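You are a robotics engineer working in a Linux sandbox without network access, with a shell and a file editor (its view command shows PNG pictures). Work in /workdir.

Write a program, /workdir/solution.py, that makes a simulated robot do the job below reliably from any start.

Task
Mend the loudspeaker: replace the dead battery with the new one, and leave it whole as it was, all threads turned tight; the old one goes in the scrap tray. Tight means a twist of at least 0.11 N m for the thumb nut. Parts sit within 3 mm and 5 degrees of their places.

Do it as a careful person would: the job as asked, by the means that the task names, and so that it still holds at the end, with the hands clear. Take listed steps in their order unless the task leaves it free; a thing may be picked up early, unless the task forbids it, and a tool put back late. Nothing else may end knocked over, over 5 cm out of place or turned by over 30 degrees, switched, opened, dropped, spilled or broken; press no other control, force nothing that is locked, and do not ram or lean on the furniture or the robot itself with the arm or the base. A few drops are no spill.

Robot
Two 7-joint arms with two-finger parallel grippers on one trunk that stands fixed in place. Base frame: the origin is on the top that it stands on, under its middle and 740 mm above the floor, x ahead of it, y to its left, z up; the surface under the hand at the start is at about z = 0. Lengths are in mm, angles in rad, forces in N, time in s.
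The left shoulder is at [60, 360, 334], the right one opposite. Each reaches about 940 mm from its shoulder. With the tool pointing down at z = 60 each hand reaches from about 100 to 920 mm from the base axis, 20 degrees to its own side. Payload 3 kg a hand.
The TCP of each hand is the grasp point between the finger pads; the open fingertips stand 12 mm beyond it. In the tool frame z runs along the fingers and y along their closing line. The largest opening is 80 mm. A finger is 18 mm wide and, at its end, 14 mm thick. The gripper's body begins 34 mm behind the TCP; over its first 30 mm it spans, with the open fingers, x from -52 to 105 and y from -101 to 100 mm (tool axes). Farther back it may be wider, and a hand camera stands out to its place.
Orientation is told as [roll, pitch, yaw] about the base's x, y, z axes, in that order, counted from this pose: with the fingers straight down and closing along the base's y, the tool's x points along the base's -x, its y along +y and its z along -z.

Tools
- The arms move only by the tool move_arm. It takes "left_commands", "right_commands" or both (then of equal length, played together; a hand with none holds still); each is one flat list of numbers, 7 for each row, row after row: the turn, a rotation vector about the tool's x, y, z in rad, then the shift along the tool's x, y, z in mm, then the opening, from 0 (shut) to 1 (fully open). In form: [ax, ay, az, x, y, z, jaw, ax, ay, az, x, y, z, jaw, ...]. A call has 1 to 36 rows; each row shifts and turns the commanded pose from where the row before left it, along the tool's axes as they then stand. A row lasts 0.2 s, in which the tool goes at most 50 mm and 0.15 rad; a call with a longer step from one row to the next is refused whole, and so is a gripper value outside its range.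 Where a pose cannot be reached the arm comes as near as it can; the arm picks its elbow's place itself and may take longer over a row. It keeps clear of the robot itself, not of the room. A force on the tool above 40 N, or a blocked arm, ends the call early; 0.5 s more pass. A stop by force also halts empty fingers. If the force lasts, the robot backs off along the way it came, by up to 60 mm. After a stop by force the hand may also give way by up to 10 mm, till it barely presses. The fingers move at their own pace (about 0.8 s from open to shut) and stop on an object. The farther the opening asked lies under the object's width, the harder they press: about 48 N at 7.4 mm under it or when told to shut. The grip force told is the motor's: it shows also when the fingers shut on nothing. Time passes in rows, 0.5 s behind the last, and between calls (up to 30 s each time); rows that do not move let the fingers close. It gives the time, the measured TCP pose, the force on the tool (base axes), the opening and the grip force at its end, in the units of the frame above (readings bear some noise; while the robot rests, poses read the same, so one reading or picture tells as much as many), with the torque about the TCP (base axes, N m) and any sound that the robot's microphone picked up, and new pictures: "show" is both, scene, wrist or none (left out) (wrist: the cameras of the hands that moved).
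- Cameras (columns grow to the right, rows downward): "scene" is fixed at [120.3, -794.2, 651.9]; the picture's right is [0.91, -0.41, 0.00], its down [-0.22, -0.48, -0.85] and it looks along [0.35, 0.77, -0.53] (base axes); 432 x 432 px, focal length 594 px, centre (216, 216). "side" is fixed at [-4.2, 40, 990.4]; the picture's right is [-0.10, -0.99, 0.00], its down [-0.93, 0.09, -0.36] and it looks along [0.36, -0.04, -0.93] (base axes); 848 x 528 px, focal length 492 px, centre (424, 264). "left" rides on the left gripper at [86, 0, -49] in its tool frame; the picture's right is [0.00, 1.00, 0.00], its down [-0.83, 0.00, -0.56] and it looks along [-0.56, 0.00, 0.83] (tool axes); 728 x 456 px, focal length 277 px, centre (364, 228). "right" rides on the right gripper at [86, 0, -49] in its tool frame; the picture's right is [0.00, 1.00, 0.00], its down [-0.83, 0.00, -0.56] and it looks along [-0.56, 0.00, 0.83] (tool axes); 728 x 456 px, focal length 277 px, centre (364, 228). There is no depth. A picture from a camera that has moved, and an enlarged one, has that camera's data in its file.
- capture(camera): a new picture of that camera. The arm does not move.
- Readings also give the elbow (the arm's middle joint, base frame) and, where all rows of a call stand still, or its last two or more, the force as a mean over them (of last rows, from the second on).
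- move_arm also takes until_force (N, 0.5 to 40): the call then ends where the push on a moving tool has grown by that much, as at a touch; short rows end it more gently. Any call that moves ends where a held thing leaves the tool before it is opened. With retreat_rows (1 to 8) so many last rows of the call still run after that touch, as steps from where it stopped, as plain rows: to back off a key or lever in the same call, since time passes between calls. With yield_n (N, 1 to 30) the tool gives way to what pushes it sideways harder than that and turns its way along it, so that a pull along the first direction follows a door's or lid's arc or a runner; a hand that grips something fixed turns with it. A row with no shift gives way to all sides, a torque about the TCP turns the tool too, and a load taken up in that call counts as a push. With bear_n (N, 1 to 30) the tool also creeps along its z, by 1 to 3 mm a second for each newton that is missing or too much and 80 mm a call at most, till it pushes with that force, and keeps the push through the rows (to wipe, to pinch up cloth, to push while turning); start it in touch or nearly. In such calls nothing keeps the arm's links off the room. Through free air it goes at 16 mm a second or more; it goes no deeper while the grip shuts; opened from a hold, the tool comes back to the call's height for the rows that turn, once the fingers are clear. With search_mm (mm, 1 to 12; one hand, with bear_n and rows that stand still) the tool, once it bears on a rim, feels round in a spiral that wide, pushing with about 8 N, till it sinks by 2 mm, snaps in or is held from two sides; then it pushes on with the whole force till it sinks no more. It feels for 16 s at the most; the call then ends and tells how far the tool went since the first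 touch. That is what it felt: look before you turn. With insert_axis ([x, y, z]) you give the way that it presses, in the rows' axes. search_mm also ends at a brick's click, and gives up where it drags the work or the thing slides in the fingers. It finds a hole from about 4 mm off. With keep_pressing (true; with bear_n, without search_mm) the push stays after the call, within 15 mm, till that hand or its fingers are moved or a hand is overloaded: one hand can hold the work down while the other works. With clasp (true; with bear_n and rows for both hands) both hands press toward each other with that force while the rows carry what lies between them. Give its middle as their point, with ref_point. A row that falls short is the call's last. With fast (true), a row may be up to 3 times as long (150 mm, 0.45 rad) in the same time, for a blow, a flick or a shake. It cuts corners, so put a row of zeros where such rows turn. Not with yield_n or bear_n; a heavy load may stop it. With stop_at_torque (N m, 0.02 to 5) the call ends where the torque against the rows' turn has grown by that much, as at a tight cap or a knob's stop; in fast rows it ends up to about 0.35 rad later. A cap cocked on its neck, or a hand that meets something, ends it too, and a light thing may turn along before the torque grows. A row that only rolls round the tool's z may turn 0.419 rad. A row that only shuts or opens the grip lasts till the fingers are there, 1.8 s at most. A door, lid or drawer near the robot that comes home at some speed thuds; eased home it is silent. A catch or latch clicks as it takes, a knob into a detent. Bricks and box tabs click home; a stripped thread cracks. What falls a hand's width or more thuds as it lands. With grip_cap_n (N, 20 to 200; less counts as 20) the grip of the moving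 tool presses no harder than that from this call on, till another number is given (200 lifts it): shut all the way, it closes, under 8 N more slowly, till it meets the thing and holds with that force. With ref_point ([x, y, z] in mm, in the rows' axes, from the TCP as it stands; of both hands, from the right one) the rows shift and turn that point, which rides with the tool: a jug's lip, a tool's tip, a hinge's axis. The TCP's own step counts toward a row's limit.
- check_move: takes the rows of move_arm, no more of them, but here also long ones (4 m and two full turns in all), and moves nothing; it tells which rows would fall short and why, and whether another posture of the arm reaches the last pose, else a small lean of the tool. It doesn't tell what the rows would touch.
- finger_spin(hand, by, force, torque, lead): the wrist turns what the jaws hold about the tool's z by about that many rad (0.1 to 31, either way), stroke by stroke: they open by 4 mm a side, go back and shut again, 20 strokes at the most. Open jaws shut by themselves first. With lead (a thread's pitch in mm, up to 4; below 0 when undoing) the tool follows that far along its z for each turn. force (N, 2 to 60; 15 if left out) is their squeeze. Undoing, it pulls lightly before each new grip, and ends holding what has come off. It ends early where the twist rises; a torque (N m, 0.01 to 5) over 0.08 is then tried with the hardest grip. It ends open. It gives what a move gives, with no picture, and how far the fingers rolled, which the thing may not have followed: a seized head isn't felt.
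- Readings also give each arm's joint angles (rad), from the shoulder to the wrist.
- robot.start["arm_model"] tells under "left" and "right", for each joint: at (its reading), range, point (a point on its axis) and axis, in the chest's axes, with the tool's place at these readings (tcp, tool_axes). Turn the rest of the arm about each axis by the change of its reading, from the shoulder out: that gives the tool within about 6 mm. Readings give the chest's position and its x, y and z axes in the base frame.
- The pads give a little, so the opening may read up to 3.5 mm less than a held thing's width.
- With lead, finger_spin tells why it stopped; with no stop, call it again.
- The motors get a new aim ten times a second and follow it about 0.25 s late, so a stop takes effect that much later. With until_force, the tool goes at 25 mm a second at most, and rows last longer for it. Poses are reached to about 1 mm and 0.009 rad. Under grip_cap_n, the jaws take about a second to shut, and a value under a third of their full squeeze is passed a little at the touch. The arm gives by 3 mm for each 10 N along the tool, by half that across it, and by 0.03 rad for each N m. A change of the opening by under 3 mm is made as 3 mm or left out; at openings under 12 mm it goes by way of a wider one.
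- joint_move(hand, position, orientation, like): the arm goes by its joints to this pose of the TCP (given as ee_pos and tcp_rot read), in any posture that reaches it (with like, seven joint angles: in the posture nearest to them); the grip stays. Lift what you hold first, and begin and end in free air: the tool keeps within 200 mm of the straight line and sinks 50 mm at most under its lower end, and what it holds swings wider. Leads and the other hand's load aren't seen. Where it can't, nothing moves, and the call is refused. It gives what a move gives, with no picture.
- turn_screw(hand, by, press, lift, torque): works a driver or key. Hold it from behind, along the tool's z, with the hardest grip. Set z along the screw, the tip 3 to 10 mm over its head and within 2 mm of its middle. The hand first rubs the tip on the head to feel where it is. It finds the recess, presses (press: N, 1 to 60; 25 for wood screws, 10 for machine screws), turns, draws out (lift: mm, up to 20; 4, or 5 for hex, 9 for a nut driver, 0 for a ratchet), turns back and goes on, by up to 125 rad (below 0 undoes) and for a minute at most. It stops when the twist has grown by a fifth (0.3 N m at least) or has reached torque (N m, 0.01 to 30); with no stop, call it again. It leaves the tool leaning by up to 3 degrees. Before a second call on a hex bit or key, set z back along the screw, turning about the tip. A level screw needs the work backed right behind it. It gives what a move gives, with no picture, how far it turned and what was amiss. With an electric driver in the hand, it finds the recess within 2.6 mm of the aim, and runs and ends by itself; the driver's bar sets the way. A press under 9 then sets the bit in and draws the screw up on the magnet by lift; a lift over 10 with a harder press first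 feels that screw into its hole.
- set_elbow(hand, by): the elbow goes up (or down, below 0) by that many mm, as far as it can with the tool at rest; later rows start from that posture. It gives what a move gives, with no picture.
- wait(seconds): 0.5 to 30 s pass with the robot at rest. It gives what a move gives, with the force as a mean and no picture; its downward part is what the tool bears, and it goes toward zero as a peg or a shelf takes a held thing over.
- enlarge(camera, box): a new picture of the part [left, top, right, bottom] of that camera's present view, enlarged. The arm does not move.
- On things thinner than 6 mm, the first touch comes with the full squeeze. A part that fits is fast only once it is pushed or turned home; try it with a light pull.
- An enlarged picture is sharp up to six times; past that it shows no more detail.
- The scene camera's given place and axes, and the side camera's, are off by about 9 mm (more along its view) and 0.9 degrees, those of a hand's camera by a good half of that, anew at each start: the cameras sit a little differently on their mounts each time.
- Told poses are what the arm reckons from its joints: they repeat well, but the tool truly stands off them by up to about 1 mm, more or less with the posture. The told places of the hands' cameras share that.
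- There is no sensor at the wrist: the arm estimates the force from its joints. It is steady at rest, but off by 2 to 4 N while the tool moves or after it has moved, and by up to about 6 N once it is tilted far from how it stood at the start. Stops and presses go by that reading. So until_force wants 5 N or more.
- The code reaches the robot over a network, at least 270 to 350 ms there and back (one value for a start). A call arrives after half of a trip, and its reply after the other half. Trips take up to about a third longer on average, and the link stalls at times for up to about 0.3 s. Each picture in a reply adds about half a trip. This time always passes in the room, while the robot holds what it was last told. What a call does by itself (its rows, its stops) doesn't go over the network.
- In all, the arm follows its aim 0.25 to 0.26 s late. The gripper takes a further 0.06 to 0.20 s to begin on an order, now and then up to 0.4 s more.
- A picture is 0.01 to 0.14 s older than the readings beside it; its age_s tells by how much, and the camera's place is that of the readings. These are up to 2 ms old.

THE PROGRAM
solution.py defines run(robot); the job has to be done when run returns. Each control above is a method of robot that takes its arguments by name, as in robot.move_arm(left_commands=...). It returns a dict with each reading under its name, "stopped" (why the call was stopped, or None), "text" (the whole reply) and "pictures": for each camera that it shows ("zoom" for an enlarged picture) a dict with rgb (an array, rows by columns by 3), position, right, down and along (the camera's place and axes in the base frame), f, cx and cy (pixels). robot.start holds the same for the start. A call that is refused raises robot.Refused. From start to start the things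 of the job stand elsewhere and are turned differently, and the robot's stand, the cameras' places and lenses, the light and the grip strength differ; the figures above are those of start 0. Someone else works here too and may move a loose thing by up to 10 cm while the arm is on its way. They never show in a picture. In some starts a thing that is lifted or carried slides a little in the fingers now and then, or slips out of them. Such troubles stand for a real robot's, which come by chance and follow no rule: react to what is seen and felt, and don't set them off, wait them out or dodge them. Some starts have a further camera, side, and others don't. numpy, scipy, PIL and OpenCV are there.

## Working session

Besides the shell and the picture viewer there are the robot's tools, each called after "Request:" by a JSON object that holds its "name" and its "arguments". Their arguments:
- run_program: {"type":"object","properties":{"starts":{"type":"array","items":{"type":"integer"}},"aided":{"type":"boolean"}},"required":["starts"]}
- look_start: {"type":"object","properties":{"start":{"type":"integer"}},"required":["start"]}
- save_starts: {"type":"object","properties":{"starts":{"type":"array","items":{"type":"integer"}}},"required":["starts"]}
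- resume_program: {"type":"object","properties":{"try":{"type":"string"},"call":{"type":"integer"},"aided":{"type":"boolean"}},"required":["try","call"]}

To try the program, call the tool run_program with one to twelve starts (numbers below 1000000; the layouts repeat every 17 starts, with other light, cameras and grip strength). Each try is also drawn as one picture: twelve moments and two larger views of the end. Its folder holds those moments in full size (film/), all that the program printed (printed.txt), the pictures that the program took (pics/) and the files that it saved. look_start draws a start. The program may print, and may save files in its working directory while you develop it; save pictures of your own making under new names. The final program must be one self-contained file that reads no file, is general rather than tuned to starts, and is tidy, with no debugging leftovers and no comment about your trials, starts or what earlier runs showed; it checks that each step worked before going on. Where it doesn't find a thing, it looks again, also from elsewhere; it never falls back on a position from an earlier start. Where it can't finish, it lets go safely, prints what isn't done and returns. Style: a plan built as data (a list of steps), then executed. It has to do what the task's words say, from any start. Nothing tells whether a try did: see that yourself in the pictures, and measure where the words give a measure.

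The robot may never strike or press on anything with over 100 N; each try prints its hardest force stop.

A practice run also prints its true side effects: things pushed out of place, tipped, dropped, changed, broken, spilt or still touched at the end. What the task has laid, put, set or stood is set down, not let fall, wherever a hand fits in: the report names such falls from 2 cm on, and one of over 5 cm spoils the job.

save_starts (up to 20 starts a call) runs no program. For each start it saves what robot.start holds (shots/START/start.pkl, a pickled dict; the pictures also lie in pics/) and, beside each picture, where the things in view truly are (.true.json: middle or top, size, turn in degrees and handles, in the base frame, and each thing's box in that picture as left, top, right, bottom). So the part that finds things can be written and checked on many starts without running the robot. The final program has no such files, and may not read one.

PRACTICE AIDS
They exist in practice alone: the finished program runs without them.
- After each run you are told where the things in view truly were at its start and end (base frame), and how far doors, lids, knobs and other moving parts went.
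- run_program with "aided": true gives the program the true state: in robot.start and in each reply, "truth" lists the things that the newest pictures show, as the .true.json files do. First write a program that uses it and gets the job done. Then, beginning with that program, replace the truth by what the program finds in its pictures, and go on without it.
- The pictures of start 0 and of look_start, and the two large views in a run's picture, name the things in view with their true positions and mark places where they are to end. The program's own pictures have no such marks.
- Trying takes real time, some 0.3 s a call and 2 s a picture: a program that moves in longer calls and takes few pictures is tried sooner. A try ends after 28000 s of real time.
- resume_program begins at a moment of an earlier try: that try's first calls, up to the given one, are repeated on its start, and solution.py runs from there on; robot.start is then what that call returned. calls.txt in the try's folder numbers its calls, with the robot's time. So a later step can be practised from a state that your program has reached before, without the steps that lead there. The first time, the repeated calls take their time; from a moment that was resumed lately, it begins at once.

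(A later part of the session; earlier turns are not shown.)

```bash
cd /workdir && sed -n 420,830p solution.py
```

```text
    return pixels, view.shows(pixels)


def stencil(points, gap):
    """A filter that answers to a colour just inside the points' outline, and to other colours outside."""
    corners = points[:, 1::-1] / CELL_MM
    half = int(np.abs(corners).max() + gap / CELL_MM + 5)
    inside = np.zeros((2 * half + 1,) * 2, np.uint8)
    cv2.fillConvexPoly(inside, cv2.convexHull(((corners + half) * 16).round().astype(np.int32)), 1, shift=4)
    depth = (ndimage.distance_transform_edt(inside) - ndimage.distance_transform_edt(1 - inside)) * CELL_MM
    inner, outer = (depth > 0) & (depth < 11), (depth < -gap) & (depth > -gap - 7)
    return (inner / inner.sum() - outer / outer.sum()).astype(np.float32)


def candidates(view, part, rest):
    """Rough poses, with their scores, at which the part's colours show if it lies as in rest; the best first."""
    middle = (rest @ part.middle)[2, 3]
    pixels, covered = overhead(view, middle)
    patch, gap = view.sample(pixels), .3 * part.middle[2, 3] + 2
    edges = [edge for edge in part.edges if not edge.face or edge.face * rest[2, 2] > .5 and edge.colour is not DARK]
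    colours = [(likeness(patch, edge.colour) * covered).astype(np.float32) for edge in edges]
    yaws = np.arange(0, math.pi, math.pi / 18) if part.size[0] > part.size[1] or side_of(rest) % 2 else [0.0]
    poses = [flat(yaw=yaw) @ rest for yaw in yaws]
    scores = np.array([np.mean([cv2.filter2D(colour, -1, stencil(carry(pose, edge.points), gap))
                                for edge, colour in zip(edges, colours)], 0) for pose in poses])
    best = scores.max(0)
    peaks = np.argwhere((best == ndimage.maximum_filter(best, int(part.size[1] / CELL_MM))) & (best > .25))
    return [(flat(*GROUND[row, column]) @ poses[scores[:, row, column].argmax()], best[row, column])
            for row, column in sorted(peaks, key=lambda peak: -best[tuple(peak)])]


def search(view, part, z=0.0):
    """The poses at which the part shows lying flat at height z with bare table round it, the best first."""
    table, found = ndimage.binary_fill_holes(bare_table(view)), []
    for rough, score in candidates(view, part, flat(z=z))[:10]:
        pose, agreement = refine([view], part, rough, reaches=(10, 6, 5))
        body = carry(pose, body_of(part.size))
        surround = view.silhouette(body, 8) & ~view.silhouette(body, 4)
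        if agreement > .5 and surround.any() and table[surround].mean() > .3:
            found.append((agreement * score, pose))
    return [pose for _, pose in sorted(found, key=lambda entry: -entry[0])]


def triangulate(views, part, doubt, least, hints=()):
    """The poses of a part that may lie anyhow and on anything, the best first.

    A pose counts by its agreement with the pictures less its doubt, which has to come to least or more."""
    def ranked(entries, floor):
        entries = [(score - doubt(pose), pose) for pose, score in entries]
        return [pose for score, pose in sorted(entries, key=lambda entry: -entry[0]) if score > floor]

    def fitted(poses):
        return [refine(views, part, pose, LOOSE_SPREAD, (30, 20, 14, 6, 4)) for pose in poses]

    rests = [raised(part.rest(side), z) for side in (0, 2 if part.thin else 1) for z in (0, 25, 50)]
    fits = fitted([pose for view in views for rest in rests for pose in ranked(candidates(view, part, rest), 0)[:3]])
    fits += fitted(hints)
    for best in ranked(fits, 0)[:part in NUTS]:
        turns = [flat()] + [flat(yaw=yaw) @ rolled(1) for yaw in np.arange(6) * math.pi / 6]
        fits += fitted([flat(*(best @ part.middle)[:3, 3]) @ turn @ inverse(part.middle) for turn in turns])
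    poses = ranked(fits, least)
    return [pose for number, pose in enumerate(poses) if all(apart(pose, other) > 25 for other in poses[:number])]


def face_of(view, part, pose):
    """The pattern on a part's top, in the part's own frame and without the shading."""
    x, y = np.meshgrid(*[np.linspace(-1, 1, int(1.5 * size)) * (size / 2 - 3) for size in part.size[:2]])
    points = carry(pose, np.c_[x.ravel(), y.ravel(), np.full(x.size, part.edges[0].points[:, 2].max())])
    face = np.log(view.sample(view.project(points).reshape(*x.shape, 2)))
    return cv2.GaussianBlur(face, (0, 0), .8) - cv2.GaussianBlur(face, (0, 0), 3)


def label_side(face):
    """Above 0 where a battery's long line of print lies on the -y side, below 0 on the other."""
    x, y = np.meshgrid(np.linspace(-1, 1, face.shape[1]), np.linspace(-1, 1, face.shape[0]))
    ink = np.sum(face ** 2, axis=2) * x ** 2 * (np.abs(y) < .85)
    return float(-np.sum(ink * np.sign(y)) / np.sum(ink))


def resemblance(views, part, pose, face):
    """How much the part's top looks like the known face; a middling value where no picture shows that top."""
    rays = [(inverse(pose @ flat(z=part.size[2])) @ view.camera)[:3, 3] for view in views]
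    return max([cv2.matchTemplate(face_of(view, part, pose), face[3:-3, 3:-3], cv2.TM_CCOEFF_NORMED).max()
                for view, ray in zip(views, rays) if ray[2] > .35 * np.linalg.norm(ray)], default=.5)


# ---------------------------------------------------------------- room to move

TALLEST, FINGERTIP = 290.0, 12.0
ROBOT_FOOTPRINTS = [(flat(), (104, 104, 60)), (flat(), (146, 62, 103)),
                    *[(flat(20, y), (240, 200, 70)) for y in (-360, 360)],
                    *[(flat(60, y), (160, 160, 400)) for y in (-360, 360)]]


def cells_of(points):
    index = np.rint((points[..., :2] - GROUND[0, 0]) / CELL_MM).astype(int)
    return np.clip(index[..., 0], 0, GROUND.shape[0] - 1), np.clip(index[..., 1], 0, GROUND.shape[1] - 1)


def stamp(heights, pose, size):
    corners = carry(pose, body_of(size))
    mask = np.zeros(heights.shape, np.uint8)
    cv2.fillConvexPoly(mask, cv2.convexHull(np.c_[cells_of(corners)[::-1]].astype(np.int32)), 1)
    np.maximum(heights, mask * corners[:, 2].max(), out=heights)


def carve(views, known):
    """The greatest height that unknown things can have on each cell, given the table that the views show."""
    heights = np.full(GROUND.shape[:2], TALLEST, np.float32)
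    for view in views:
        clear = bare_table(view)
        for pose, size in known:
            clear |= view.silhouette(carry(pose, body_of(size)), 5)
        clear = (~ndimage.binary_opening(~clear, iterations=2, border_value=1)).astype(np.uint8)
        for z in np.arange(0.0, TALLEST, 8):
            pixels, covered = overhead(view, z)
            heights[(cv2.remap(clear, pixels.astype(np.float32), None, cv2.INTER_NEAREST) > 0)
                    & covered & (heights > z)] = z
    beyond = GROUND[:, 0, 0] > 400
    overhang = np.maximum.accumulate(heights[beyond], 0)
    heights[beyond] = np.where(overhang > 100, overhang, heights[beyond])
    for pose, size in ROBOT_FOOTPRINTS:
        stamp(heights, pose, size)
    return heights


def mesh(x_low, x_high, y_low, y_high, z):
    x, y = np.meshgrid(np.linspace(x_low, x_high, int((x_high - x_low) / 12) + 2),
                       np.linspace(y_low, y_high, int((y_high - y_low) / 12) + 2))
    return np.c_[x.ravel(), y.ravel(), np.full(x.size, z)]


def underside(part):
    return mesh(-part.size[0] / 2, part.size[0] / 2, -part.size[1] / 2, part.size[1] / 2, 0)


def gripper_points(opening):
    """Points on the underside of the gripper, in the tool frame."""
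    finger = np.vstack([mesh(-9, 9, opening / 2, opening / 2 + 14, FINGERTIP),
                        mesh(-10, 10, opening / 2 + 20, opening / 2 + 27, -10)])
    return np.vstack([finger, finger * [1, -1, 1], mesh(-30, 30, -101, 101, -34), mesh(40, 105, -26, 26, -34),
                      mesh(-52, -45, -40, 40, -45), circle(130, -130)[::3], circle(150, -220)[::3]])


class Room:
    """A map of heights, and what fits above it."""

    def __init__(self, heights):
        self.heights, self.widened = heights, {}

    def fits(self, poses, points, margin):
        """For each of the poses, whether the points stay off everything when that is widened by the margin."""
        if margin not in self.widened:
            disc = cv2.getStructuringElement(cv2.MORPH_ELLIPSE, (2 * round(abs(margin) / CELL_MM) + 1,) * 2)
            self.widened[margin] = (cv2.dilate if margin > 0 else cv2.erode)(self.heights, disc)
        poses = np.asarray(poses)
        placed = points @ poses[:, :3, :3].transpose(0, 2, 1) + poses[:, None, :3, 3]
        below = self.widened[margin][cells_of(placed)]
        return np.all((below == 0) | (placed[..., 2] > below + 2), axis=1)

    def cost(self, poses, points, fines):
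        """For each of the poses, the sum of the fines for the margins that it does not keep."""
        return sum(fine * ~self.fits(poses, points, margin) for margin, fine in fines.items())


# ---------------------------------------------------------------- the arms

SHOULDERS = {"left": np.array([60.0, 360.0, 334.0]), "right": np.array([60.0, -360.0, 334.0])}
UPPER_ARM, FOREARM, WRIST_LENGTH, WRIST_OFFSET = 326.6, 392.8, 207.0, 88.0
FOREARM_CRANK, LEAST_BEND = .21, -.25
HAND_ROOM, WRIST_ROOM = 205.0, 165.0  # how far these keep from the other shoulder
WRIST_MIDDLE, WRIST_PLAY = .785, 2.62  # the hand's yaw, counted from the direction in which the arm reaches
PLAIN_POSTURE = [.8, 0, 0, 2.2, 0, 1.2, -.7]
FULLY_OPEN = 80.0


class Arm:
    """One arm. aim is the pose that it has been told to take, tool the one that it reads."""

    def __init__(self, robot, side):
        self.robot, self.side, self.shoulder = robot, side, SHOULDERS[side]
        self.read(robot.start)
        self.aim, self.opening = self.tool, min(self.width, FULLY_OPEN)
        self.least_stretch, self.most_stretch = 230.0, 710.0

    def read(self, reply):
        turn = Rotation.from_euler("xyz", reply[self.side + "_tcp_rot"]).as_matrix()
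        self.tool = frame(turn, reply[self.side + "_ee_pos"]) @ FINGERS_DOWN
        self.width, self.reply = reply[self.side + "_width"], reply

    def middle_yaw(self, pose):
        x, y, _ = pose[:3, 3] - self.shoulder
        return math.atan2(y, x) + WRIST_MIDDLE

    def yaw(self, pose):
        """The hand's yaw, counted within the wrist's range."""
        middle = self.middle_yaw(pose)
        return middle + wrap(yaw_of(pose @ FINGERS_DOWN) - middle)

    def twist(self, pose):
        """How far the wrist is turned from the middle of its range."""
        return abs(self.yaw(pose) - self.middle_yaw(pose))

    def posture(self, pose):
        """The distance from the shoulder to the wrist, and the angle between the forearm and the hand."""
        x, y, z = carry(inverse(pose), self.shoulder)
        out, up = math.hypot(x, y) - WRIST_OFFSET, z + WRIST_LENGTH
        stretch = math.hypot(out, up)
        cosine = (stretch ** 2 + FOREARM ** 2 - UPPER_ARM ** 2) / (2 * stretch * FOREARM)
        return stretch, math.atan2(up, out) + math.asin(min(cosine, 1)) - FOREARM_CRANK

    def reaches(self, pose, reserve=0):
        """Whether the arm can take the pose with some mm to spare, clear of the other arm's shoulder."""
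        tip, other, (stretch, bend) = pose[:2, 3], self.shoulder[:2] * [1, -1], self.posture(pose)
        return (self.least_stretch + reserve < stretch < self.most_stretch - reserve
                and bend > LEAST_BEND + reserve / 200
                and math.dist(tip, other) > HAND_ROOM + reserve
                and math.dist(tip - WRIST_LENGTH * pose[:2, 2], other) > WRIST_ROOM + reserve
                and self.twist(pose) < WRIST_PLAY - reserve / 100)

    def coordinates(self, pose):
        """The hand's position, its yaw, and the lean that is left."""
        yaw = self.yaw(pose)
        return np.r_[pose[:3, 3], yaw, step_of(flat(yaw=-yaw) @ pose @ FINGERS_DOWN)[3:5]]

    def line(self, start, goal, pace=40.0, turn=.14):
        """The poses from start to goal, at most pace mm and turn rad apart."""
        start, goal = self.coordinates(start), self.coordinates(goal)
        change = goal - start
        count = math.ceil(max(np.linalg.norm(change[:3]) / pace, np.linalg.norm(change[3:]) / turn, 1))
        return [flat(*at[:4]) @ nudge([0, 0, 0, at[4], at[5], 0]) @ FINGERS_DOWN
                for at in np.linspace(start, goal, count + 1)[1:]]

    @staticmethod
    def roll(start, angle, rise=0.0):
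        """The poses from start on that turn the hand about its own axis, counter-clockwise as seen from above."""
        shares = np.linspace(0, 1, math.ceil(abs(angle) / .41) + 1)
        return [start @ nudge([0, 0, -rise * share, 0, 0, -angle * share]) for share in shares]

    def follow(self, poses, openings=None, **options):
        """Moves through the poses, one a row. Gives why it stopped, or None if it went all the way."""
        openings = np.broadcast_to(self.opening if openings is None else openings, len(poses))
        for first in range(0, len(poses), 36):
            batch = poses[first:first + 36]
            steps = [step_of(inverse(start) @ end) for start, end in zip([self.aim, *batch], batch)]
            rows = [[*step[3:], *step[:3], opening / FULLY_OPEN] for step, opening in zip(steps, openings[first:])]
            commands = {self.side + "_commands": np.round(rows, 6).ravel().tolist()}
            shown = options.get("show", "none") if first + 36 >= len(poses) else "none"
            reply = self.robot.move_arm(**{**options, **commands, "show": shown})
            self.aim, self.opening = batch[-1], rows[-1][-1] * FULLY_OPEN
            self.read(reply)
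            self.catch_up(steps[-1][:3], "bear_n" in options)
            if reply["stopped"]:
                return reply["stopped"]
        return None

    def catch_up(self, heading, crept):
        """Brings the aim into line with what the robot has made of its orders."""
        miss, text = step_of(inverse(self.aim) @ self.tool)[:3], self.reply["text"]
        if "row's line" in text and heading @ heading > .01:
            self.aim = self.aim @ flat(*heading * (miss @ heading) / (heading @ heading))
        elif self.reply["stopped"]:
            self.aim = self.tool
        elif crept:
            self.aim = self.aim @ flat(*miss)
        elif "out of reach" in text and np.linalg.norm(miss) > 3:
            stretch, self.aim = self.posture(self.aim)[0], self.tool
            if stretch < self.least_stretch + 20:
                self.least_stretch += 20
            elif stretch > self.most_stretch - 20:
                self.most_stretch -= 20
            raise Setback("a pose was out of reach")

    def settle(self):
        """In free air the reading shows the aim, but for some scatter."""
        miss, scatter = step_of(inverse(self.aim) @ self.tool), np.array([.7] * 3 + [.006] * 3)
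        self.aim = self.aim @ nudge(miss - np.clip(miss, -scatter, scatter) * [.7, .7, .7, 1, 1, 1])

    def go(self, poses, openings=None, **options):
        """Moves through the poses where nothing should be in the way."""
        reason = self.follow(poses, openings, **options)
        if reason:
            raise Setback(f"the {self.side} arm was stopped: {reason}")

    def swing(self, goal, posture):
        """Goes to a pose by the joints, in the posture nearest to the given one."""
        angles = Rotation.from_matrix((goal @ FINGERS_DOWN)[:3, :3]).as_euler("xyz")
        self.read(self.robot.joint_move(hand=self.side, position=goal[:3, 3].tolist(), orientation=angles.tolist(),
                                        like=posture))
        self.aim = self.tool

    def spin(self, angle, torque):
        """Screws what is between the fingers in by that angle at most. Gives whether the twist rose to the torque."""
        self.read(self.robot.finger_spin(hand=self.side, by=angle, force=30, torque=torque, lead=THREAD_LEAD * math.tau))
        self.aim, self.opening = self.tool, self.width
        return "torque asked" in (self.reply["stopped"] or "")

    def untwist(self):
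        """Turning the hand brings the upper arm round little by little.

        This undoes it: high above the bench, or on the way up there if a joint has come to its end."""
        (x, y, z), goals = self.tool[:3, 3], []
        if "at its end" in self.reply["text"]:
            yaws = (self.yaw(self.tool), self.middle_yaw(self.tool))
            goals = [hand_pose(max(x, 270), y, max(z, 320), yaw) for yaw in yaws]
        elif z > 250 and abs(self.reply[self.side + "_joint angles"][2]) > .5:
            goals = [self.tool]
        for goal in goals:
            with contextlib.suppress(self.robot.Refused):
                return self.swing(goal, PLAIN_POSTURE)

    def lifted(self, pose, height):
        """The pose brought up to that height; upright, if the arm cannot take it there as it leans."""
        high = raised(pose, max(height - pose[2, 3], 0))
        return high if height < pose[2, 3] + 30 or self.reaches(high, 10) else hand_pose(*high[:3, 3], self.yaw(high))

    def heard(self, sound):
        return any(line.startswith("heard") and sound in line for line in self.reply["text"].splitlines())


# ---------------------------------------------------------------- looking, taking and setting down

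LOOK_HEIGHT, FINGER_ROOM, BENCH_MIDDLE = 60.0, 10.0, (330.0, 0.0)
CRAMPED = 15  # from this cost on, a grip is likely to meet something
SHELL_LOOKOUTS = [hand_pose(-43, 0, 100, math.pi, .6), hand_pose(-30, 0, 100, math.pi, .45)]  # camera above the middle
PARKED, PARKED_POSTURE = hand_pose(140, 310, 790, -.55), [.55, -.7, 0, 1.3, 0, 2.5, 0]  # the left hand, out of the way
LEVEL_HAND = frame([[-1, 0, 0], [0, 0, -1], [0, -1, 0]], (320, -60, 300))  # the left hand, pointing to the right
LEVEL_POSTURE = [.7, -.5, 0, 2.6, 2.1, 1, -1]


class Bench:
    """Where everything is, as far as the hand camera has shown it."""

    def __init__(self):
        self.ground = np.full(GROUND.shape[:2], TALLEST, np.float32)
        self.speaker = flat()
        self.stack = [SHELL, DEAD_CELL, BOARD, PLATE, *NUTS, COVER]
        self.loose, self.faces = {}, {}

    def place_of(self, part):
        return self.speaker @ part.seat if part in self.stack else self.loose.get(part)

    def forget(self, part):
        self.loose.pop(part, None)
        self.stack = [other for other in self.stack if other is not part]

    def things(self, *without):
        """The pose and size of each thing that is not on the map of the ground."""
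        return ([(self.speaker, size) for size in JIG_SIZES]
                + [(self.speaker @ flat(x), (8, 8, STUD_TOP)) for x in (-STUD_X, STUD_X)]
                + [(self.place_of(part) @ pose, size) for part in [*self.stack, *self.loose] if part not in without
                   for pose, size in (TRAY_BLOCKS if part is TRAY else [(flat(), part.size)])])

    def room(self, *without, on_ground=True):
        heights = self.ground * on_ground
        for pose, size in self.things(*without):
            stamp(heights, pose, size)
        return Room(heights)

    def orient(self, views, part, options, likely):
        """Of some poses with the same outline, the one in which its top looks as at first, or else the likely one.

        Only the battery, with its label, looks different after half a turn."""
        def score(option):
            headings = [option] if part is NEW_CELL else part.look_alikes(option)[:2]
            looks = part in self.faces and max(resemblance(views, part, pose, self.faces[part]) for pose in headings)
            return looks + .05 * (option[:3, 0] @ likely[:3, 0] + option[:3, 2] @ likely[:3, 2])

        return max(options, key=score)

    def doubts(self, part, last):
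        """A function that tells how unlikely a pose is for a part that has fallen from the last one."""
        room, ground, body = self.room(TRAY), Room(self.ground), body_of(part.size)
        twins = [self.place_of(nut) for nut in NUTS if part in NUTS and self.place_of(nut) is not None]

        def doubt(pose):
            middle, above = pose @ part.middle, np.array([[0, 0, 10.0]])
            impossible = not -4 < middle[2, 3] < 90 or any(apart(middle, twin) < 14 for twin in twins)
            buried = not room.fits([flat(*middle[:3, 3])], above, -5)[0]
            taken = not ground.fits([flat(*middle[:2, 3], -10)], above, 0)[0]
            sunk = max(-carry(pose, body)[:, 2].min() - 3 - part.size[0] / 20, 0)
            on_edge = side_of(pose) % 2 and part not in NUTS
            return impossible + .35 * buried + .2 * taken + sunk / 25 + .1 * on_edge + min(apart(pose, last) / 1500, .15)

        return doubt

    def note(self, views, part, pose):
        """Notes a pose that was measured in space, as lying on the table if the pictures allow that.

        A nut may have fallen on its stud."""
        if part in NUTS:
            pose = pose @ flat(yaw=math.atan2(-pose[2, 0], pose[2, 1]))
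        rest, body = part.rest(side_of(pose)), body_of(part.size)
        place = levelled(pose @ inverse(rest), 0)
        error = np.abs(carry(pose, body) - carry(place @ rest, body)).max()
        loss = refine(views, part, pose)[1] - refine(views, part, place @ rest)[1]
        on_table = ((error < 4.5 or error < 15 and loss < .05)
                    and self.room(part, on_ground=False).fits([place], underside(part), -2.5)[0])
        if part in NUTS and apart(pose, self.speaker @ part.seat) < 3 and tilt_of(pose) < .3:
            self.stack.append(part)
        else:
            self.loose[part] = place @ rest if on_table else pose

    def spot(self, view, part):
        """Looks for a loose part in a picture and notes its place. Gives whether it was seen."""
        last = self.loose.get(part)
        others = self.room(part, on_ground=last is not None)
        poses = [pose for pose in search(view, part) if others.fits([pose], np.zeros((1, 3)), 5)[0]]
        if not poses:
            return False
        pose = poses[0] if last is None else min(poses, key=lambda pose: apart(pose, last))
```

```bash
cd /workdir && sed -n 830,1210p solution.py
```

```text
        pose = poses[0] if last is None else min(poses, key=lambda pose: apart(pose, last))
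        turned = last is not None and pose[:3, 0] @ last[:3, 0] < 0
        self.loose[part] = pose @ flat(yaw=math.pi * turned)
        return True


class Hand:
    """The right hand with its camera, and the left one as its helper.

    held is the part in the right hand, hold that part's pose in the tool frame.
    astray is a part that may lie anyhow, with the pose in which it was last.
    barred are the poses in which the hand has failed to get at a part, cramped the places that left it no good grip."""

    def __init__(self, robot):
        self.arm, self.helper, self.bench = Arm(robot, "right"), Arm(robot, "left"), Bench()
        self.eye = Eye(robot.start["pictures"]["right"], self.arm.tool)
        self.held = self.held_width = self.astray = None
        self.hold = self.bias = flat()
        self.barred, self.cramped = [], []

    def lose(self, part, pose, why):
        """Forgets a part's place. Gives the setback to raise."""
        self.bench.forget(part)
        self.held, self.astray = None, (part, pose)
        return Setback(f"the {part.name} {why}")

    def feel(self, poses, openings=None, **options):
        """Moves, and gives whether a touch or a twist ended the move."""
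        reason = self.arm.follow(poses, openings, **options)
        if self.held and self.arm.width < self.held_width - 4:
            raise self.lose(self.held, self.arm.tool @ self.hold, "slipped out of the fingers")
        return bool(reason)

    def move(self, poses, openings=None, **options):
        if self.feel(poses, openings, **options):
            raise Setback("the arm was stopped: " + self.arm.reply["stopped"])

    def look(self, poses=(), openings=None):
        """Moves through the poses and takes a picture."""
        self.move([*poses, poses[-1] if poses else self.arm.aim], openings, show="wrist")
        return View(self.arm.reply["pictures"]["right"], self.arm.tool, self.eye)

    def slide_room(self):
        """The room to keep under the held part: as far as it can slide before it leaves the fingers, and some more."""
        return FINGERTIP - carry(self.hold, body_of(self.held.size))[:, 2].min() + 5

    def crossing(self, goal, opening):
        """The ends of the lowest clear way from above the hand to above the goal.

        It passes tall things closely where a wider berth would take a long climb."""
        arm, points = self.arm, gripper_points(opening)
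        if self.held:
            load = np.vstack([body_of(self.held.size), underside(self.held)])
            points = np.vstack([points, carry(self.hold, load) + [0, 0, self.slide_room()]])
        known, ground = self.bench.room(on_ground=False), Room(self.bench.ground)
        climbs = np.arange(min(max(arm.aim[2, 3], goal[2, 3]), 130), 500, 6)
        options = [(height + fine, height, margin) for height in climbs for margin, fine in ((12, 0), (5, 100), (0, 200))]
        for _, height, margin in sorted(options):
            start, end = arm.lifted(arm.aim, height), arm.lifted(goal, height)
            way = arm.line(start, end, 8)
            if known.fits(way, points, 12).all() and ground.fits(way, points, margin).all():
                break
        return start, end

    def look_from(self, goal, opening=None):
        """Goes up, across and down to the goal, and takes a picture there."""
        arm, pace = self.arm, 25 if self.held else 45
        opening = arm.opening if opening is None else opening
        start, end = self.crossing(goal, max(opening, arm.width))
        up = arm.line(arm.aim, start, pace / 2)
        onward = [start, *arm.line(start, end, pace), end, *arm.line(end, goal, pace)]
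        try:
            view = self.look(up + onward, [arm.opening] * len(up) + [opening] * (len(onward) + 1))
        except Setback:
            arm.untwist()
            raise
        arm.settle()
        return view

    def look_down(self, x, y, yaw=QUARTER, z=320.0):
        """Takes a picture of the bench round (x, y) from above everything, or from as near as the arm reaches."""
        places = np.linspace((x, y), BENCH_MIDDLE, 20)
        poses = [flat(*place, 0, yaw) @ hand_pose(-.1 * z, 0, z, 0, .3) for place in places]
        view = self.look_from(max(poses, key=lambda pose: self.arm.reaches(pose, 15)), FULLY_OPEN)
        self.arm.untwist()
        return view

    def survey(self):
        """Looks over the bench for loose things that have been moved."""
        x, y = self.bench.speaker[:2, 3]
        view = self.look_down(x + 20, y - 60, z=360)
        for part, pose in list(self.bench.loose.items()):
            if lies_flat(pose):
                self.bench.spot(view, part)

    def find(self, part):
        """Looks for a part from one place after another, first round where it was last."""
        last = self.bench.loose.get(part, self.bench.speaker)
        x, y = np.clip(last[:2, 3], (300, -150), (480, 300))
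        for dx, dy, yaw in [(0, 0, QUARTER), (0, 0, 0), (0, 0, math.pi), (80, -150, QUARTER), (0, 150, QUARTER)]:
            if lies_flat(last) and self.bench.spot(self.look_down(x + dx, y + dy, yaw), part):
                return
        if part is TRAY:
            raise Setback(f"the {part.name} is nowhere to be seen")
        self.locate(part, last)

    def look_round(self, part):
        """Three pictures of a loose part, from close by and from different sides."""
        arm, centre = self.arm, (self.bench.loose[part] @ part.middle)[:3, 3]
        options = [flat(*centre, yaw) @ nudge([0, 0, 0, 0, pitch, 0]) @ hand_pose(0, 0, height, 0)
                   for height in (90, 170) for pitch in (0, .5) for yaw in np.arange(12) * math.pi / 6]
        costs = (self.bench.room().cost(options, gripper_points(FULLY_OPEN), {0: 1000, 12: 300})
                 + [2000 * (not arm.reaches(pose, 10)) + math.dist(pose[:3, 3], centre) / 2 + 30 * (1 + pose[2, 2])
                    + 10 * abs(arm.yaw(pose) - QUARTER) for pose in options])
        views = []
        for _ in range(3):
            views.append(self.look_from(options[np.argmin(costs)], FULLY_OPEN))
            costs += [max(130 - apart(pose @ self.eye.mount, views[-1].camera), 0) for pose in options]
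        return views

    def locate(self, part, last):
        """Measures the pose of a part that may lie anyhow: from high above first, then from close by."""
        bench = self.bench
        bench.forget(part)
        self.astray, doubt, tried = (part, last), bench.doubts(part, last), []
        x, y = np.clip(last[:2, 3], (300, -100), (450, 250))
        for yaw, spread in ((QUARTER, 1), (math.pi, 2), (0, 2)):
            views = [self.look_down(x + dx, y + dy * spread, yaw) for dx, dy in ((0, 0), (-30, 90), (50, -90))]
            roughs = triangulate(views, part,
                                 lambda pose: doubt(pose) + .2 * sum(apart(pose, old) < 25 for old in tried), .25)
            for rough in roughs[:3]:
                tried.append(rough)
                bench.loose[part] = rough
                close = self.look_round(part)
                bench.forget(part)
                for pose in triangulate(close, part, lambda pose: doubt(pose) + (apart(pose, rough) > 40), .42, [rough]):
                    options = [refine(close, part, option, LOOSE_SPREAD)[0] for option in part.look_alikes(pose)]
                    bench.note(close, part, bench.orient(close, part, options, last))
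                    self.astray = None
                    return
        raise Setback(f"the {part.name} is nowhere to be seen")

    def choose_grip(self, part, place, to_fit=False, favourite=None):
        """The grip on a part at that place that leaves the most room, and its cost.

        For a part that is to be fitted, a grip that suits the speaker comes first."""
        room, ground, costs = self.bench.room(part), Room(self.bench.ground), []
        grips = [grip for grip in part.grips if grip.side == side_of(place)]
        for number, grip in enumerate(grips):
            pose, points = place @ grip.pose, gripper_points(grip.width + FINGER_ROOM)
            body = carry(grip.pose, points[points[:, 2] < 0])
            in_part = np.abs(body - [0, 0, part.size[2] / 2]) < np.array(part.size) / 2 + 2
            possible = (self.arm.reaches(pose) and self.arm.reaches(raised(pose, LOOK_HEIGHT), -10)
                        and carry(pose, points)[:, 2].min() > 0 and not in_part.all(axis=1).any())
            costs.append(room.cost([pose], points, {-20: 10, -10: 10, -5: 10, 0: 10, 2.5: 4, 5: 2, 10: .5})[0]
                         + ground.cost([pose], points, {-45: 20, -30: 20, -20: 20, -10: 15, -5: 10})[0]
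                         + sum(max(20 - size_of(inverse(bad) @ pose), 0) for bad in self.barred)
                         + 200 * (not possible) + 12 * grip.askew
                         + 3 * (to_fit and not grip.suits) + 5 * (1 + pose[2, 2]) + .01 * number - (grip is favourite))
        return grips[np.argmin(costs)], min(costs)

    def shove(self, part):
        """Pushes a part that the fingers cannot get round toward the open, if there is a way."""
        arm, bench, fingers, options = self.arm, self.bench, gripper_points(0), []
        room, fixed = bench.room(part), bench.room(*[other for other in bench.loose if other is not TRAY])
        middle = bench.loose[part] @ part.middle
        height = FINGERTIP + np.clip(middle[2, 3] - 2, 1, 10)
        turns = np.arange(0, 4, .25 if part in NUTS else 1)
        for turn, flip, length in itertools.product(turns, (-1, 1), range(30, 181, 15)):
            ahead, half = levelled(middle, 0) @ flat(yaw=turn * QUARTER), part.size[int(turn) % 2] / 2
            tips = [ahead @ hand_pose(along - half - 14, 0, height, flip * QUARTER)
                    for along in range(-15, length + 1, 5)]
            lane = mesh(half, half + length, -part.size[1] / 4, part.size[1] / 4, middle[2, 3])
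            if (arm.reaches(tips[0], 10) and arm.reaches(tips[-1], 10) and room.fits(tips[:1], fingers, 0)[0]
                    and fixed.fits(tips, fingers, 0).all() and fixed.fits([ahead], lane, 0)[0]):
                shift = flat(*ahead[:3, 0] * length)
                goal, crowded = shift @ levelled(middle, 0), not room.fits([ahead], lane, 0)[0]
                cost = room.cost([goal], underside(part), dict.fromkeys((-10, -5, 0, 12, 25), 250))[0]
                if arm.reaches(hand_pose(*goal[:2, 3], 20, QUARTER), 30 + 70 * crowded):
                    options.append((cost + 1500 * crowded + length + 10 * arm.twist(tips[0]), shift, tips))
        if not options:
            return
        ways = [way for _, *way in sorted(options, key=lambda option: option[0])[:60]]
        good = (way for way in ways if self.choose_grip(part, way[0] @ bench.loose[part])[1] < CRAMPED / 2)
        shift, tips = next(good, ways[0])
        self.look_from(raised(tips[0], LOOK_HEIGHT), 0)
        if not self.feel(arm.line(arm.aim, tips[0], 5), until_force=10):
            self.feel(tips, until_force=15)
        self.move([flat(*-5 * shift[:3, 3] / np.linalg.norm(shift[:3, 3])) @ arm.aim])
        self.locate(part, shift @ bench.loose[part])

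    def inspect(self, part, to_fit=False):
        """Finds a loose part and measures its place from close by. Gives the grip to take it with."""
        bench, grip = self.bench, None
        if part not in bench.loose:
            self.find(part)
        if self.choose_grip(part, bench.loose[part], to_fit)[1] > CRAMPED:
            self.shove(part)
        for attempt in range(6):
            expected = bench.loose[part]
            grip = self.choose_grip(part, expected, to_fit, grip)[0]
            try:
                view = self.look_from(raised(expected @ grip.pose, LOOK_HEIGHT), FULLY_OPEN)
            except Setback:
                self.barred.append(expected @ grip.pose)
                raise
            pose, agreement = refine([view], part, expected, reaches=FAR)
            if agreement < (.55 if lies_flat(pose) else .4):
                self.barred.append(expected @ grip.pose)
                self.find(part)
                continue
            headings = part.look_alikes(pose)[:2]
            if part is NEW_CELL and part not in bench.faces:
                bench.faces[part] = max([face_of(view, part, option) for option in headings], key=label_side)
            pose = bench.loose[part] = bench.orient([view], part, headings, pose)
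            settled = size_of(inverse(expected) @ pose) < 12
            if settled and (attempt > 2 or self.choose_grip(part, pose, to_fit, grip)[0] is grip):
                return grip
        raise Setback(f"the {part.name}'s place could not be measured")

    def inspect_speaker(self, part):
        """Measures the pose of a part that sits in the speaker, and by those without play the speaker's own."""
        bench = self.bench
        expected = bench.place_of(part)
        poses = SHELL_LOOKOUTS if part is SHELL else [raised(part.grips[0].pose, LOOK_HEIGHT)]
        lookout = max([expected @ pose for pose in poses], key=lambda pose: self.arm.reaches(pose, 20))
        view = self.look_from(lookout, FULLY_OPEN)
        found, agreement = refine([view], part, expected)
        if agreement < .45 or apart(found, expected) > 3.5 or abs(yaw_of(inverse(expected) @ found)) > math.radians(5):
            raise Setback(f"the {part.name} does not sit in its place")
        if part in (BOARD, PLATE, COVER):
            bench.faces.setdefault(part, face_of(view, part, found))
        if part in (SHELL, PLATE, COVER):
            bench.speaker = levelled(found @ inverse(part.seat), 0)
        return found

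    def grasp(self, part, pose, grip):
        """Comes down from the looking height and shuts the fingers on a part."""
        arm, goal = self.arm, pose @ grip.pose
        above, near = raised(goal, LOOK_HEIGHT), goal @ flat(25 * goal[2, 0], 0, 25 * goal[2, 2])
        path = [arm.aim, *arm.line(arm.aim, above), *arm.line(above, near, 5), *arm.line(near, goal, 5)]
        if self.feel(path, grip.width + FINGER_ROOM, until_force=12):
            if math.dist(arm.tool[:3, 3], goal[:3, 3]) > 3:
                self.barred.append(goal)
                raise Setback(f"the fingers met something on their way to the {part.name}")
            self.move([raised(arm.tool, .5)])
        view = self.look([arm.aim], 0)
        if abs(arm.width + .8 - grip.width) > 3:
            self.move([arm.aim], grip.width + FINGER_ROOM)
            raise Setback(f"the fingers have no hold on the {part.name} yet")
        seen, agreement = refine([view], part, pose)
        self.take_up(view, part, seen if agreement > .3 else pose)

    def take_up(self, view, part, pose):
        """Notes how a part lies in the fingers, and by how much a picture alone would misjudge that."""
        self.held, self.hold, self.held_width = part, inverse(view.tool) @ pose, self.arm.width
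        self.bias = inverse(refine([view], part, pose, SLIDE_SPREAD, axes=view.tool)[0]) @ pose
        self.bench.forget(part)

    def check_hold(self, view):
        """Measures how the part lies in the fingers now."""
        expected = view.tool @ self.hold @ inverse(self.bias)
        pose, agreement = refine([view], self.held, expected, SLIDE_SPREAD, VERY_FAR, view.tool)
        if agreement < .3:
            pose, agreement = refine([view], self.held, expected, TWIST_SPREAD, VERY_FAR, view.tool)
        if agreement > max(refine([view], self.held, expected, [1e-4] * 6, (3,))[1] + .15, .4):
            self.hold = inverse(view.tool) @ pose @ self.bias

    def lower(self, target, clearance):
        """Brings the held part down on the target till it touches. Gives how far above the target it stopped."""
        arm, clearance = self.arm, max(clearance, self.slide_room())
        self.check_hold(self.look_from(raised(target, clearance) @ inverse(self.hold)))
        goal = target @ inverse(self.hold)
        above, near, below = (raised(goal, height) for height in (clearance, 5, -5))
        path = [*arm.line(arm.aim, above), above, *arm.line(above, near, 4), *arm.line(near, below, 1.5)]
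        self.feel(path, until_force=8)
        gap = clearance + 2
        while 1.5 < self.height_above(target) < gap - 1:
            gap = self.height_above(target)
            self.feel(arm.line(arm.aim, below, 2), until_force=11)
        if self.height_above(target) > 1.5:
            self.check_hold(self.look())
        return self.height_above(target)

    def height_above(self, target):
        return (self.arm.tool @ self.hold)[2, 3] - target[2, 3]

    def let_go(self):
        """Takes the push off the part and opens the fingers. Gives the pose in which it was left."""
        arm = self.arm
        pose, self.held = arm.tool @ self.hold, None
        relaxed = raised(arm.aim, max(arm.tool[2, 3] - arm.aim[2, 3], 0))
        self.move([relaxed, relaxed], [arm.opening, min(arm.width + FINGER_ROOM, FULLY_OPEN)])
        return pose

    def tips(self):
        """Whether the hand holds a nut that it can bring nearer to upright by leaning."""
        return self.held in NUTS and self.hold[2, 2] > -.7 and self.hold[0, 2] > .3

    def resting(self):
        """The pose in which to set the held part down: tipped, or else as it hangs."""
        if self.tips():
            return self.held.on_table(hand_pose(0, 0, 0, 0, NUT_TIPPING) @ self.hold)
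        return self.held.rest(side_of(FINGERS_DOWN @ self.hold))

    def next_grip(self):
        """The hand's pose in taking the held part up again from where it will rest."""
        if self.tips():
            return hand_pose(0, 0, 15, 0)
        rest = self.resting()
        return rest @ next(grip.pose for grip in self.held.grips if grip.side == side_of(rest) and grip.suits)

    def free_places(self):
        """Places on the table for the held part where it can also be taken up again, the best first."""
        arm, part, room = self.arm, self.held, self.bench.room()
        holds, yaw = [self.resting() @ inverse(self.hold), self.next_grip()], yaw_of(self.bench.speaker)
        places = [flat(x, y, 0, yaw + turn * QUARTER)
                  for x in range(190, 500, 15) for y in range(-250, 480, 15) for turn in (0, -1, 1, 2)]
        places = np.array([place for place in places if all(arm.reaches(place @ hold, 30) for hold in holds)])
        hands = [carry(hold, gripper_points(arm.width + FINGER_ROOM)) for hold in holds]
        costs = (room.cost(places, underside(part), {-5: 20000, 7.5: 5000, 15: 500, 25: 250, 35: 100})
                 + room.cost(places, hands[0], {-20: 10000, -10: 10000, 2.5: 5000, 10: 400, 20: 80})
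                 + room.cost(places, hands[1], {-10: 1500, 2.5: 1000, 7.5: 500, 12.5: 200, 20: 40})
                 + [apart(place, self.bench.speaker) + 30 * abs(arm.yaw(place @ holds[0]) - arm.yaw(arm.aim))
                    + sum(1000 * (apart(place, bad) < 40) for bad in self.cramped)
                    + sum(150 * max(arm.twist(place @ hold) - 1.9, 0) for hold in holds) for place in places])
        return places[np.argsort(costs)]

    def place_in_tray(self):
        """The best place in the scrap tray for the held part; it may lean if the arm needs that."""
        arm, grip, tray = self.arm, self.resting() @ inverse(self.hold), self.bench.loose[TRAY]
        options = [(tray @ flat(x, y, TRAY_FLOOR + 25 * math.sin(abs(lean)), turn) @ nudge([0, 0, 0, 0, lean, 0]),
                    math.hypot(x, y) + 200 * abs(lean))
                   for x in (0, -18, 18) for y in (0, -9, 9) for lean in (0, -.3, .3, -.6, .6)
                   for turn in np.arange(12) * math.pi / 6]
        hands = [place @ grip for place, _ in options]
        costs = (self.bench.room(TRAY).cost(hands, gripper_points(arm.width + FINGER_ROOM), {0: 1000, 10: 100, 25: 20})
                 + [fine + 5000 * (not arm.reaches(hand, 10) or hand[2, 0] < -.35) + 5 * abs(arm.yaw(hand) - QUARTER)
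                    for hand, (_, fine) in zip(hands, options)])
        return options[np.argmin(costs)][0] @ self.resting()

    def touch_down(self):
        """Brings the held part down on a free place of the table. Gives its pose there."""
        places = self.free_places()
        for _ in range(3):
            target = places[0] @ self.resting()
            try:
                if self.lower(target, 55) < 6:
                    return target
            except Setback:
                if not self.held:
                    raise
            places = [place for place in places if apart(place, places[0]) > 130]
        raise Setback(f"no place was free for the {self.held.name}")

    def lay_aside(self):
        """Sets the held part down on the table."""
        part, target = self.held, self.touch_down()
        self.bench.loose[part] = target
        self.let_go()
        view = self.look(self.arm.line(self.arm.aim, raised(self.arm.aim, LOOK_HEIGHT)))
        if part in NUTS and not lies_flat(target):
            return self.locate(part, target)
        self.bench.loose[part], agreement = refine([view], part, target, reaches=FAR)
        if agreement < .5:
            raise self.lose(part, target, "does not lie where it was put")

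    def turn_over(self):
        """Hands the held part to the left hand, which rolls it upright, and takes it back."""
        arm, helper, part = self.arm, self.helper, self.held
        side, end = side_of(FINGERS_DOWN @ self.hold), -np.sign(self.hold[0, 0])
        angle = wrap(-end * side * QUARTER - .5) + .5
        level = LEVEL_HAND @ flat(yaw=np.sign(angle) * QUARTER)
        jaws = flat(*level[:3, 3], end * QUARTER)
        inset = inverse(part.middle @ flat(end * (part.size[0] / 2 - 8)))
        lying, upright = jaws @ rolled(side) @ inset, jaws @ inset
        grip = part.spare_grip(0, -part.size[0] / 4, -.3, math.pi * (end < 0))
        self.check_hold(self.look_from(flat(y=-60) @ lying @ inverse(self.hold)))
        helper.swing(raised(LEVEL_HAND, 200), LEVEL_POSTURE)
        try:
            helper.go(helper.roll(helper.aim, -np.sign(angle) * QUARTER) + helper.line(raised(level, 200), level))
```

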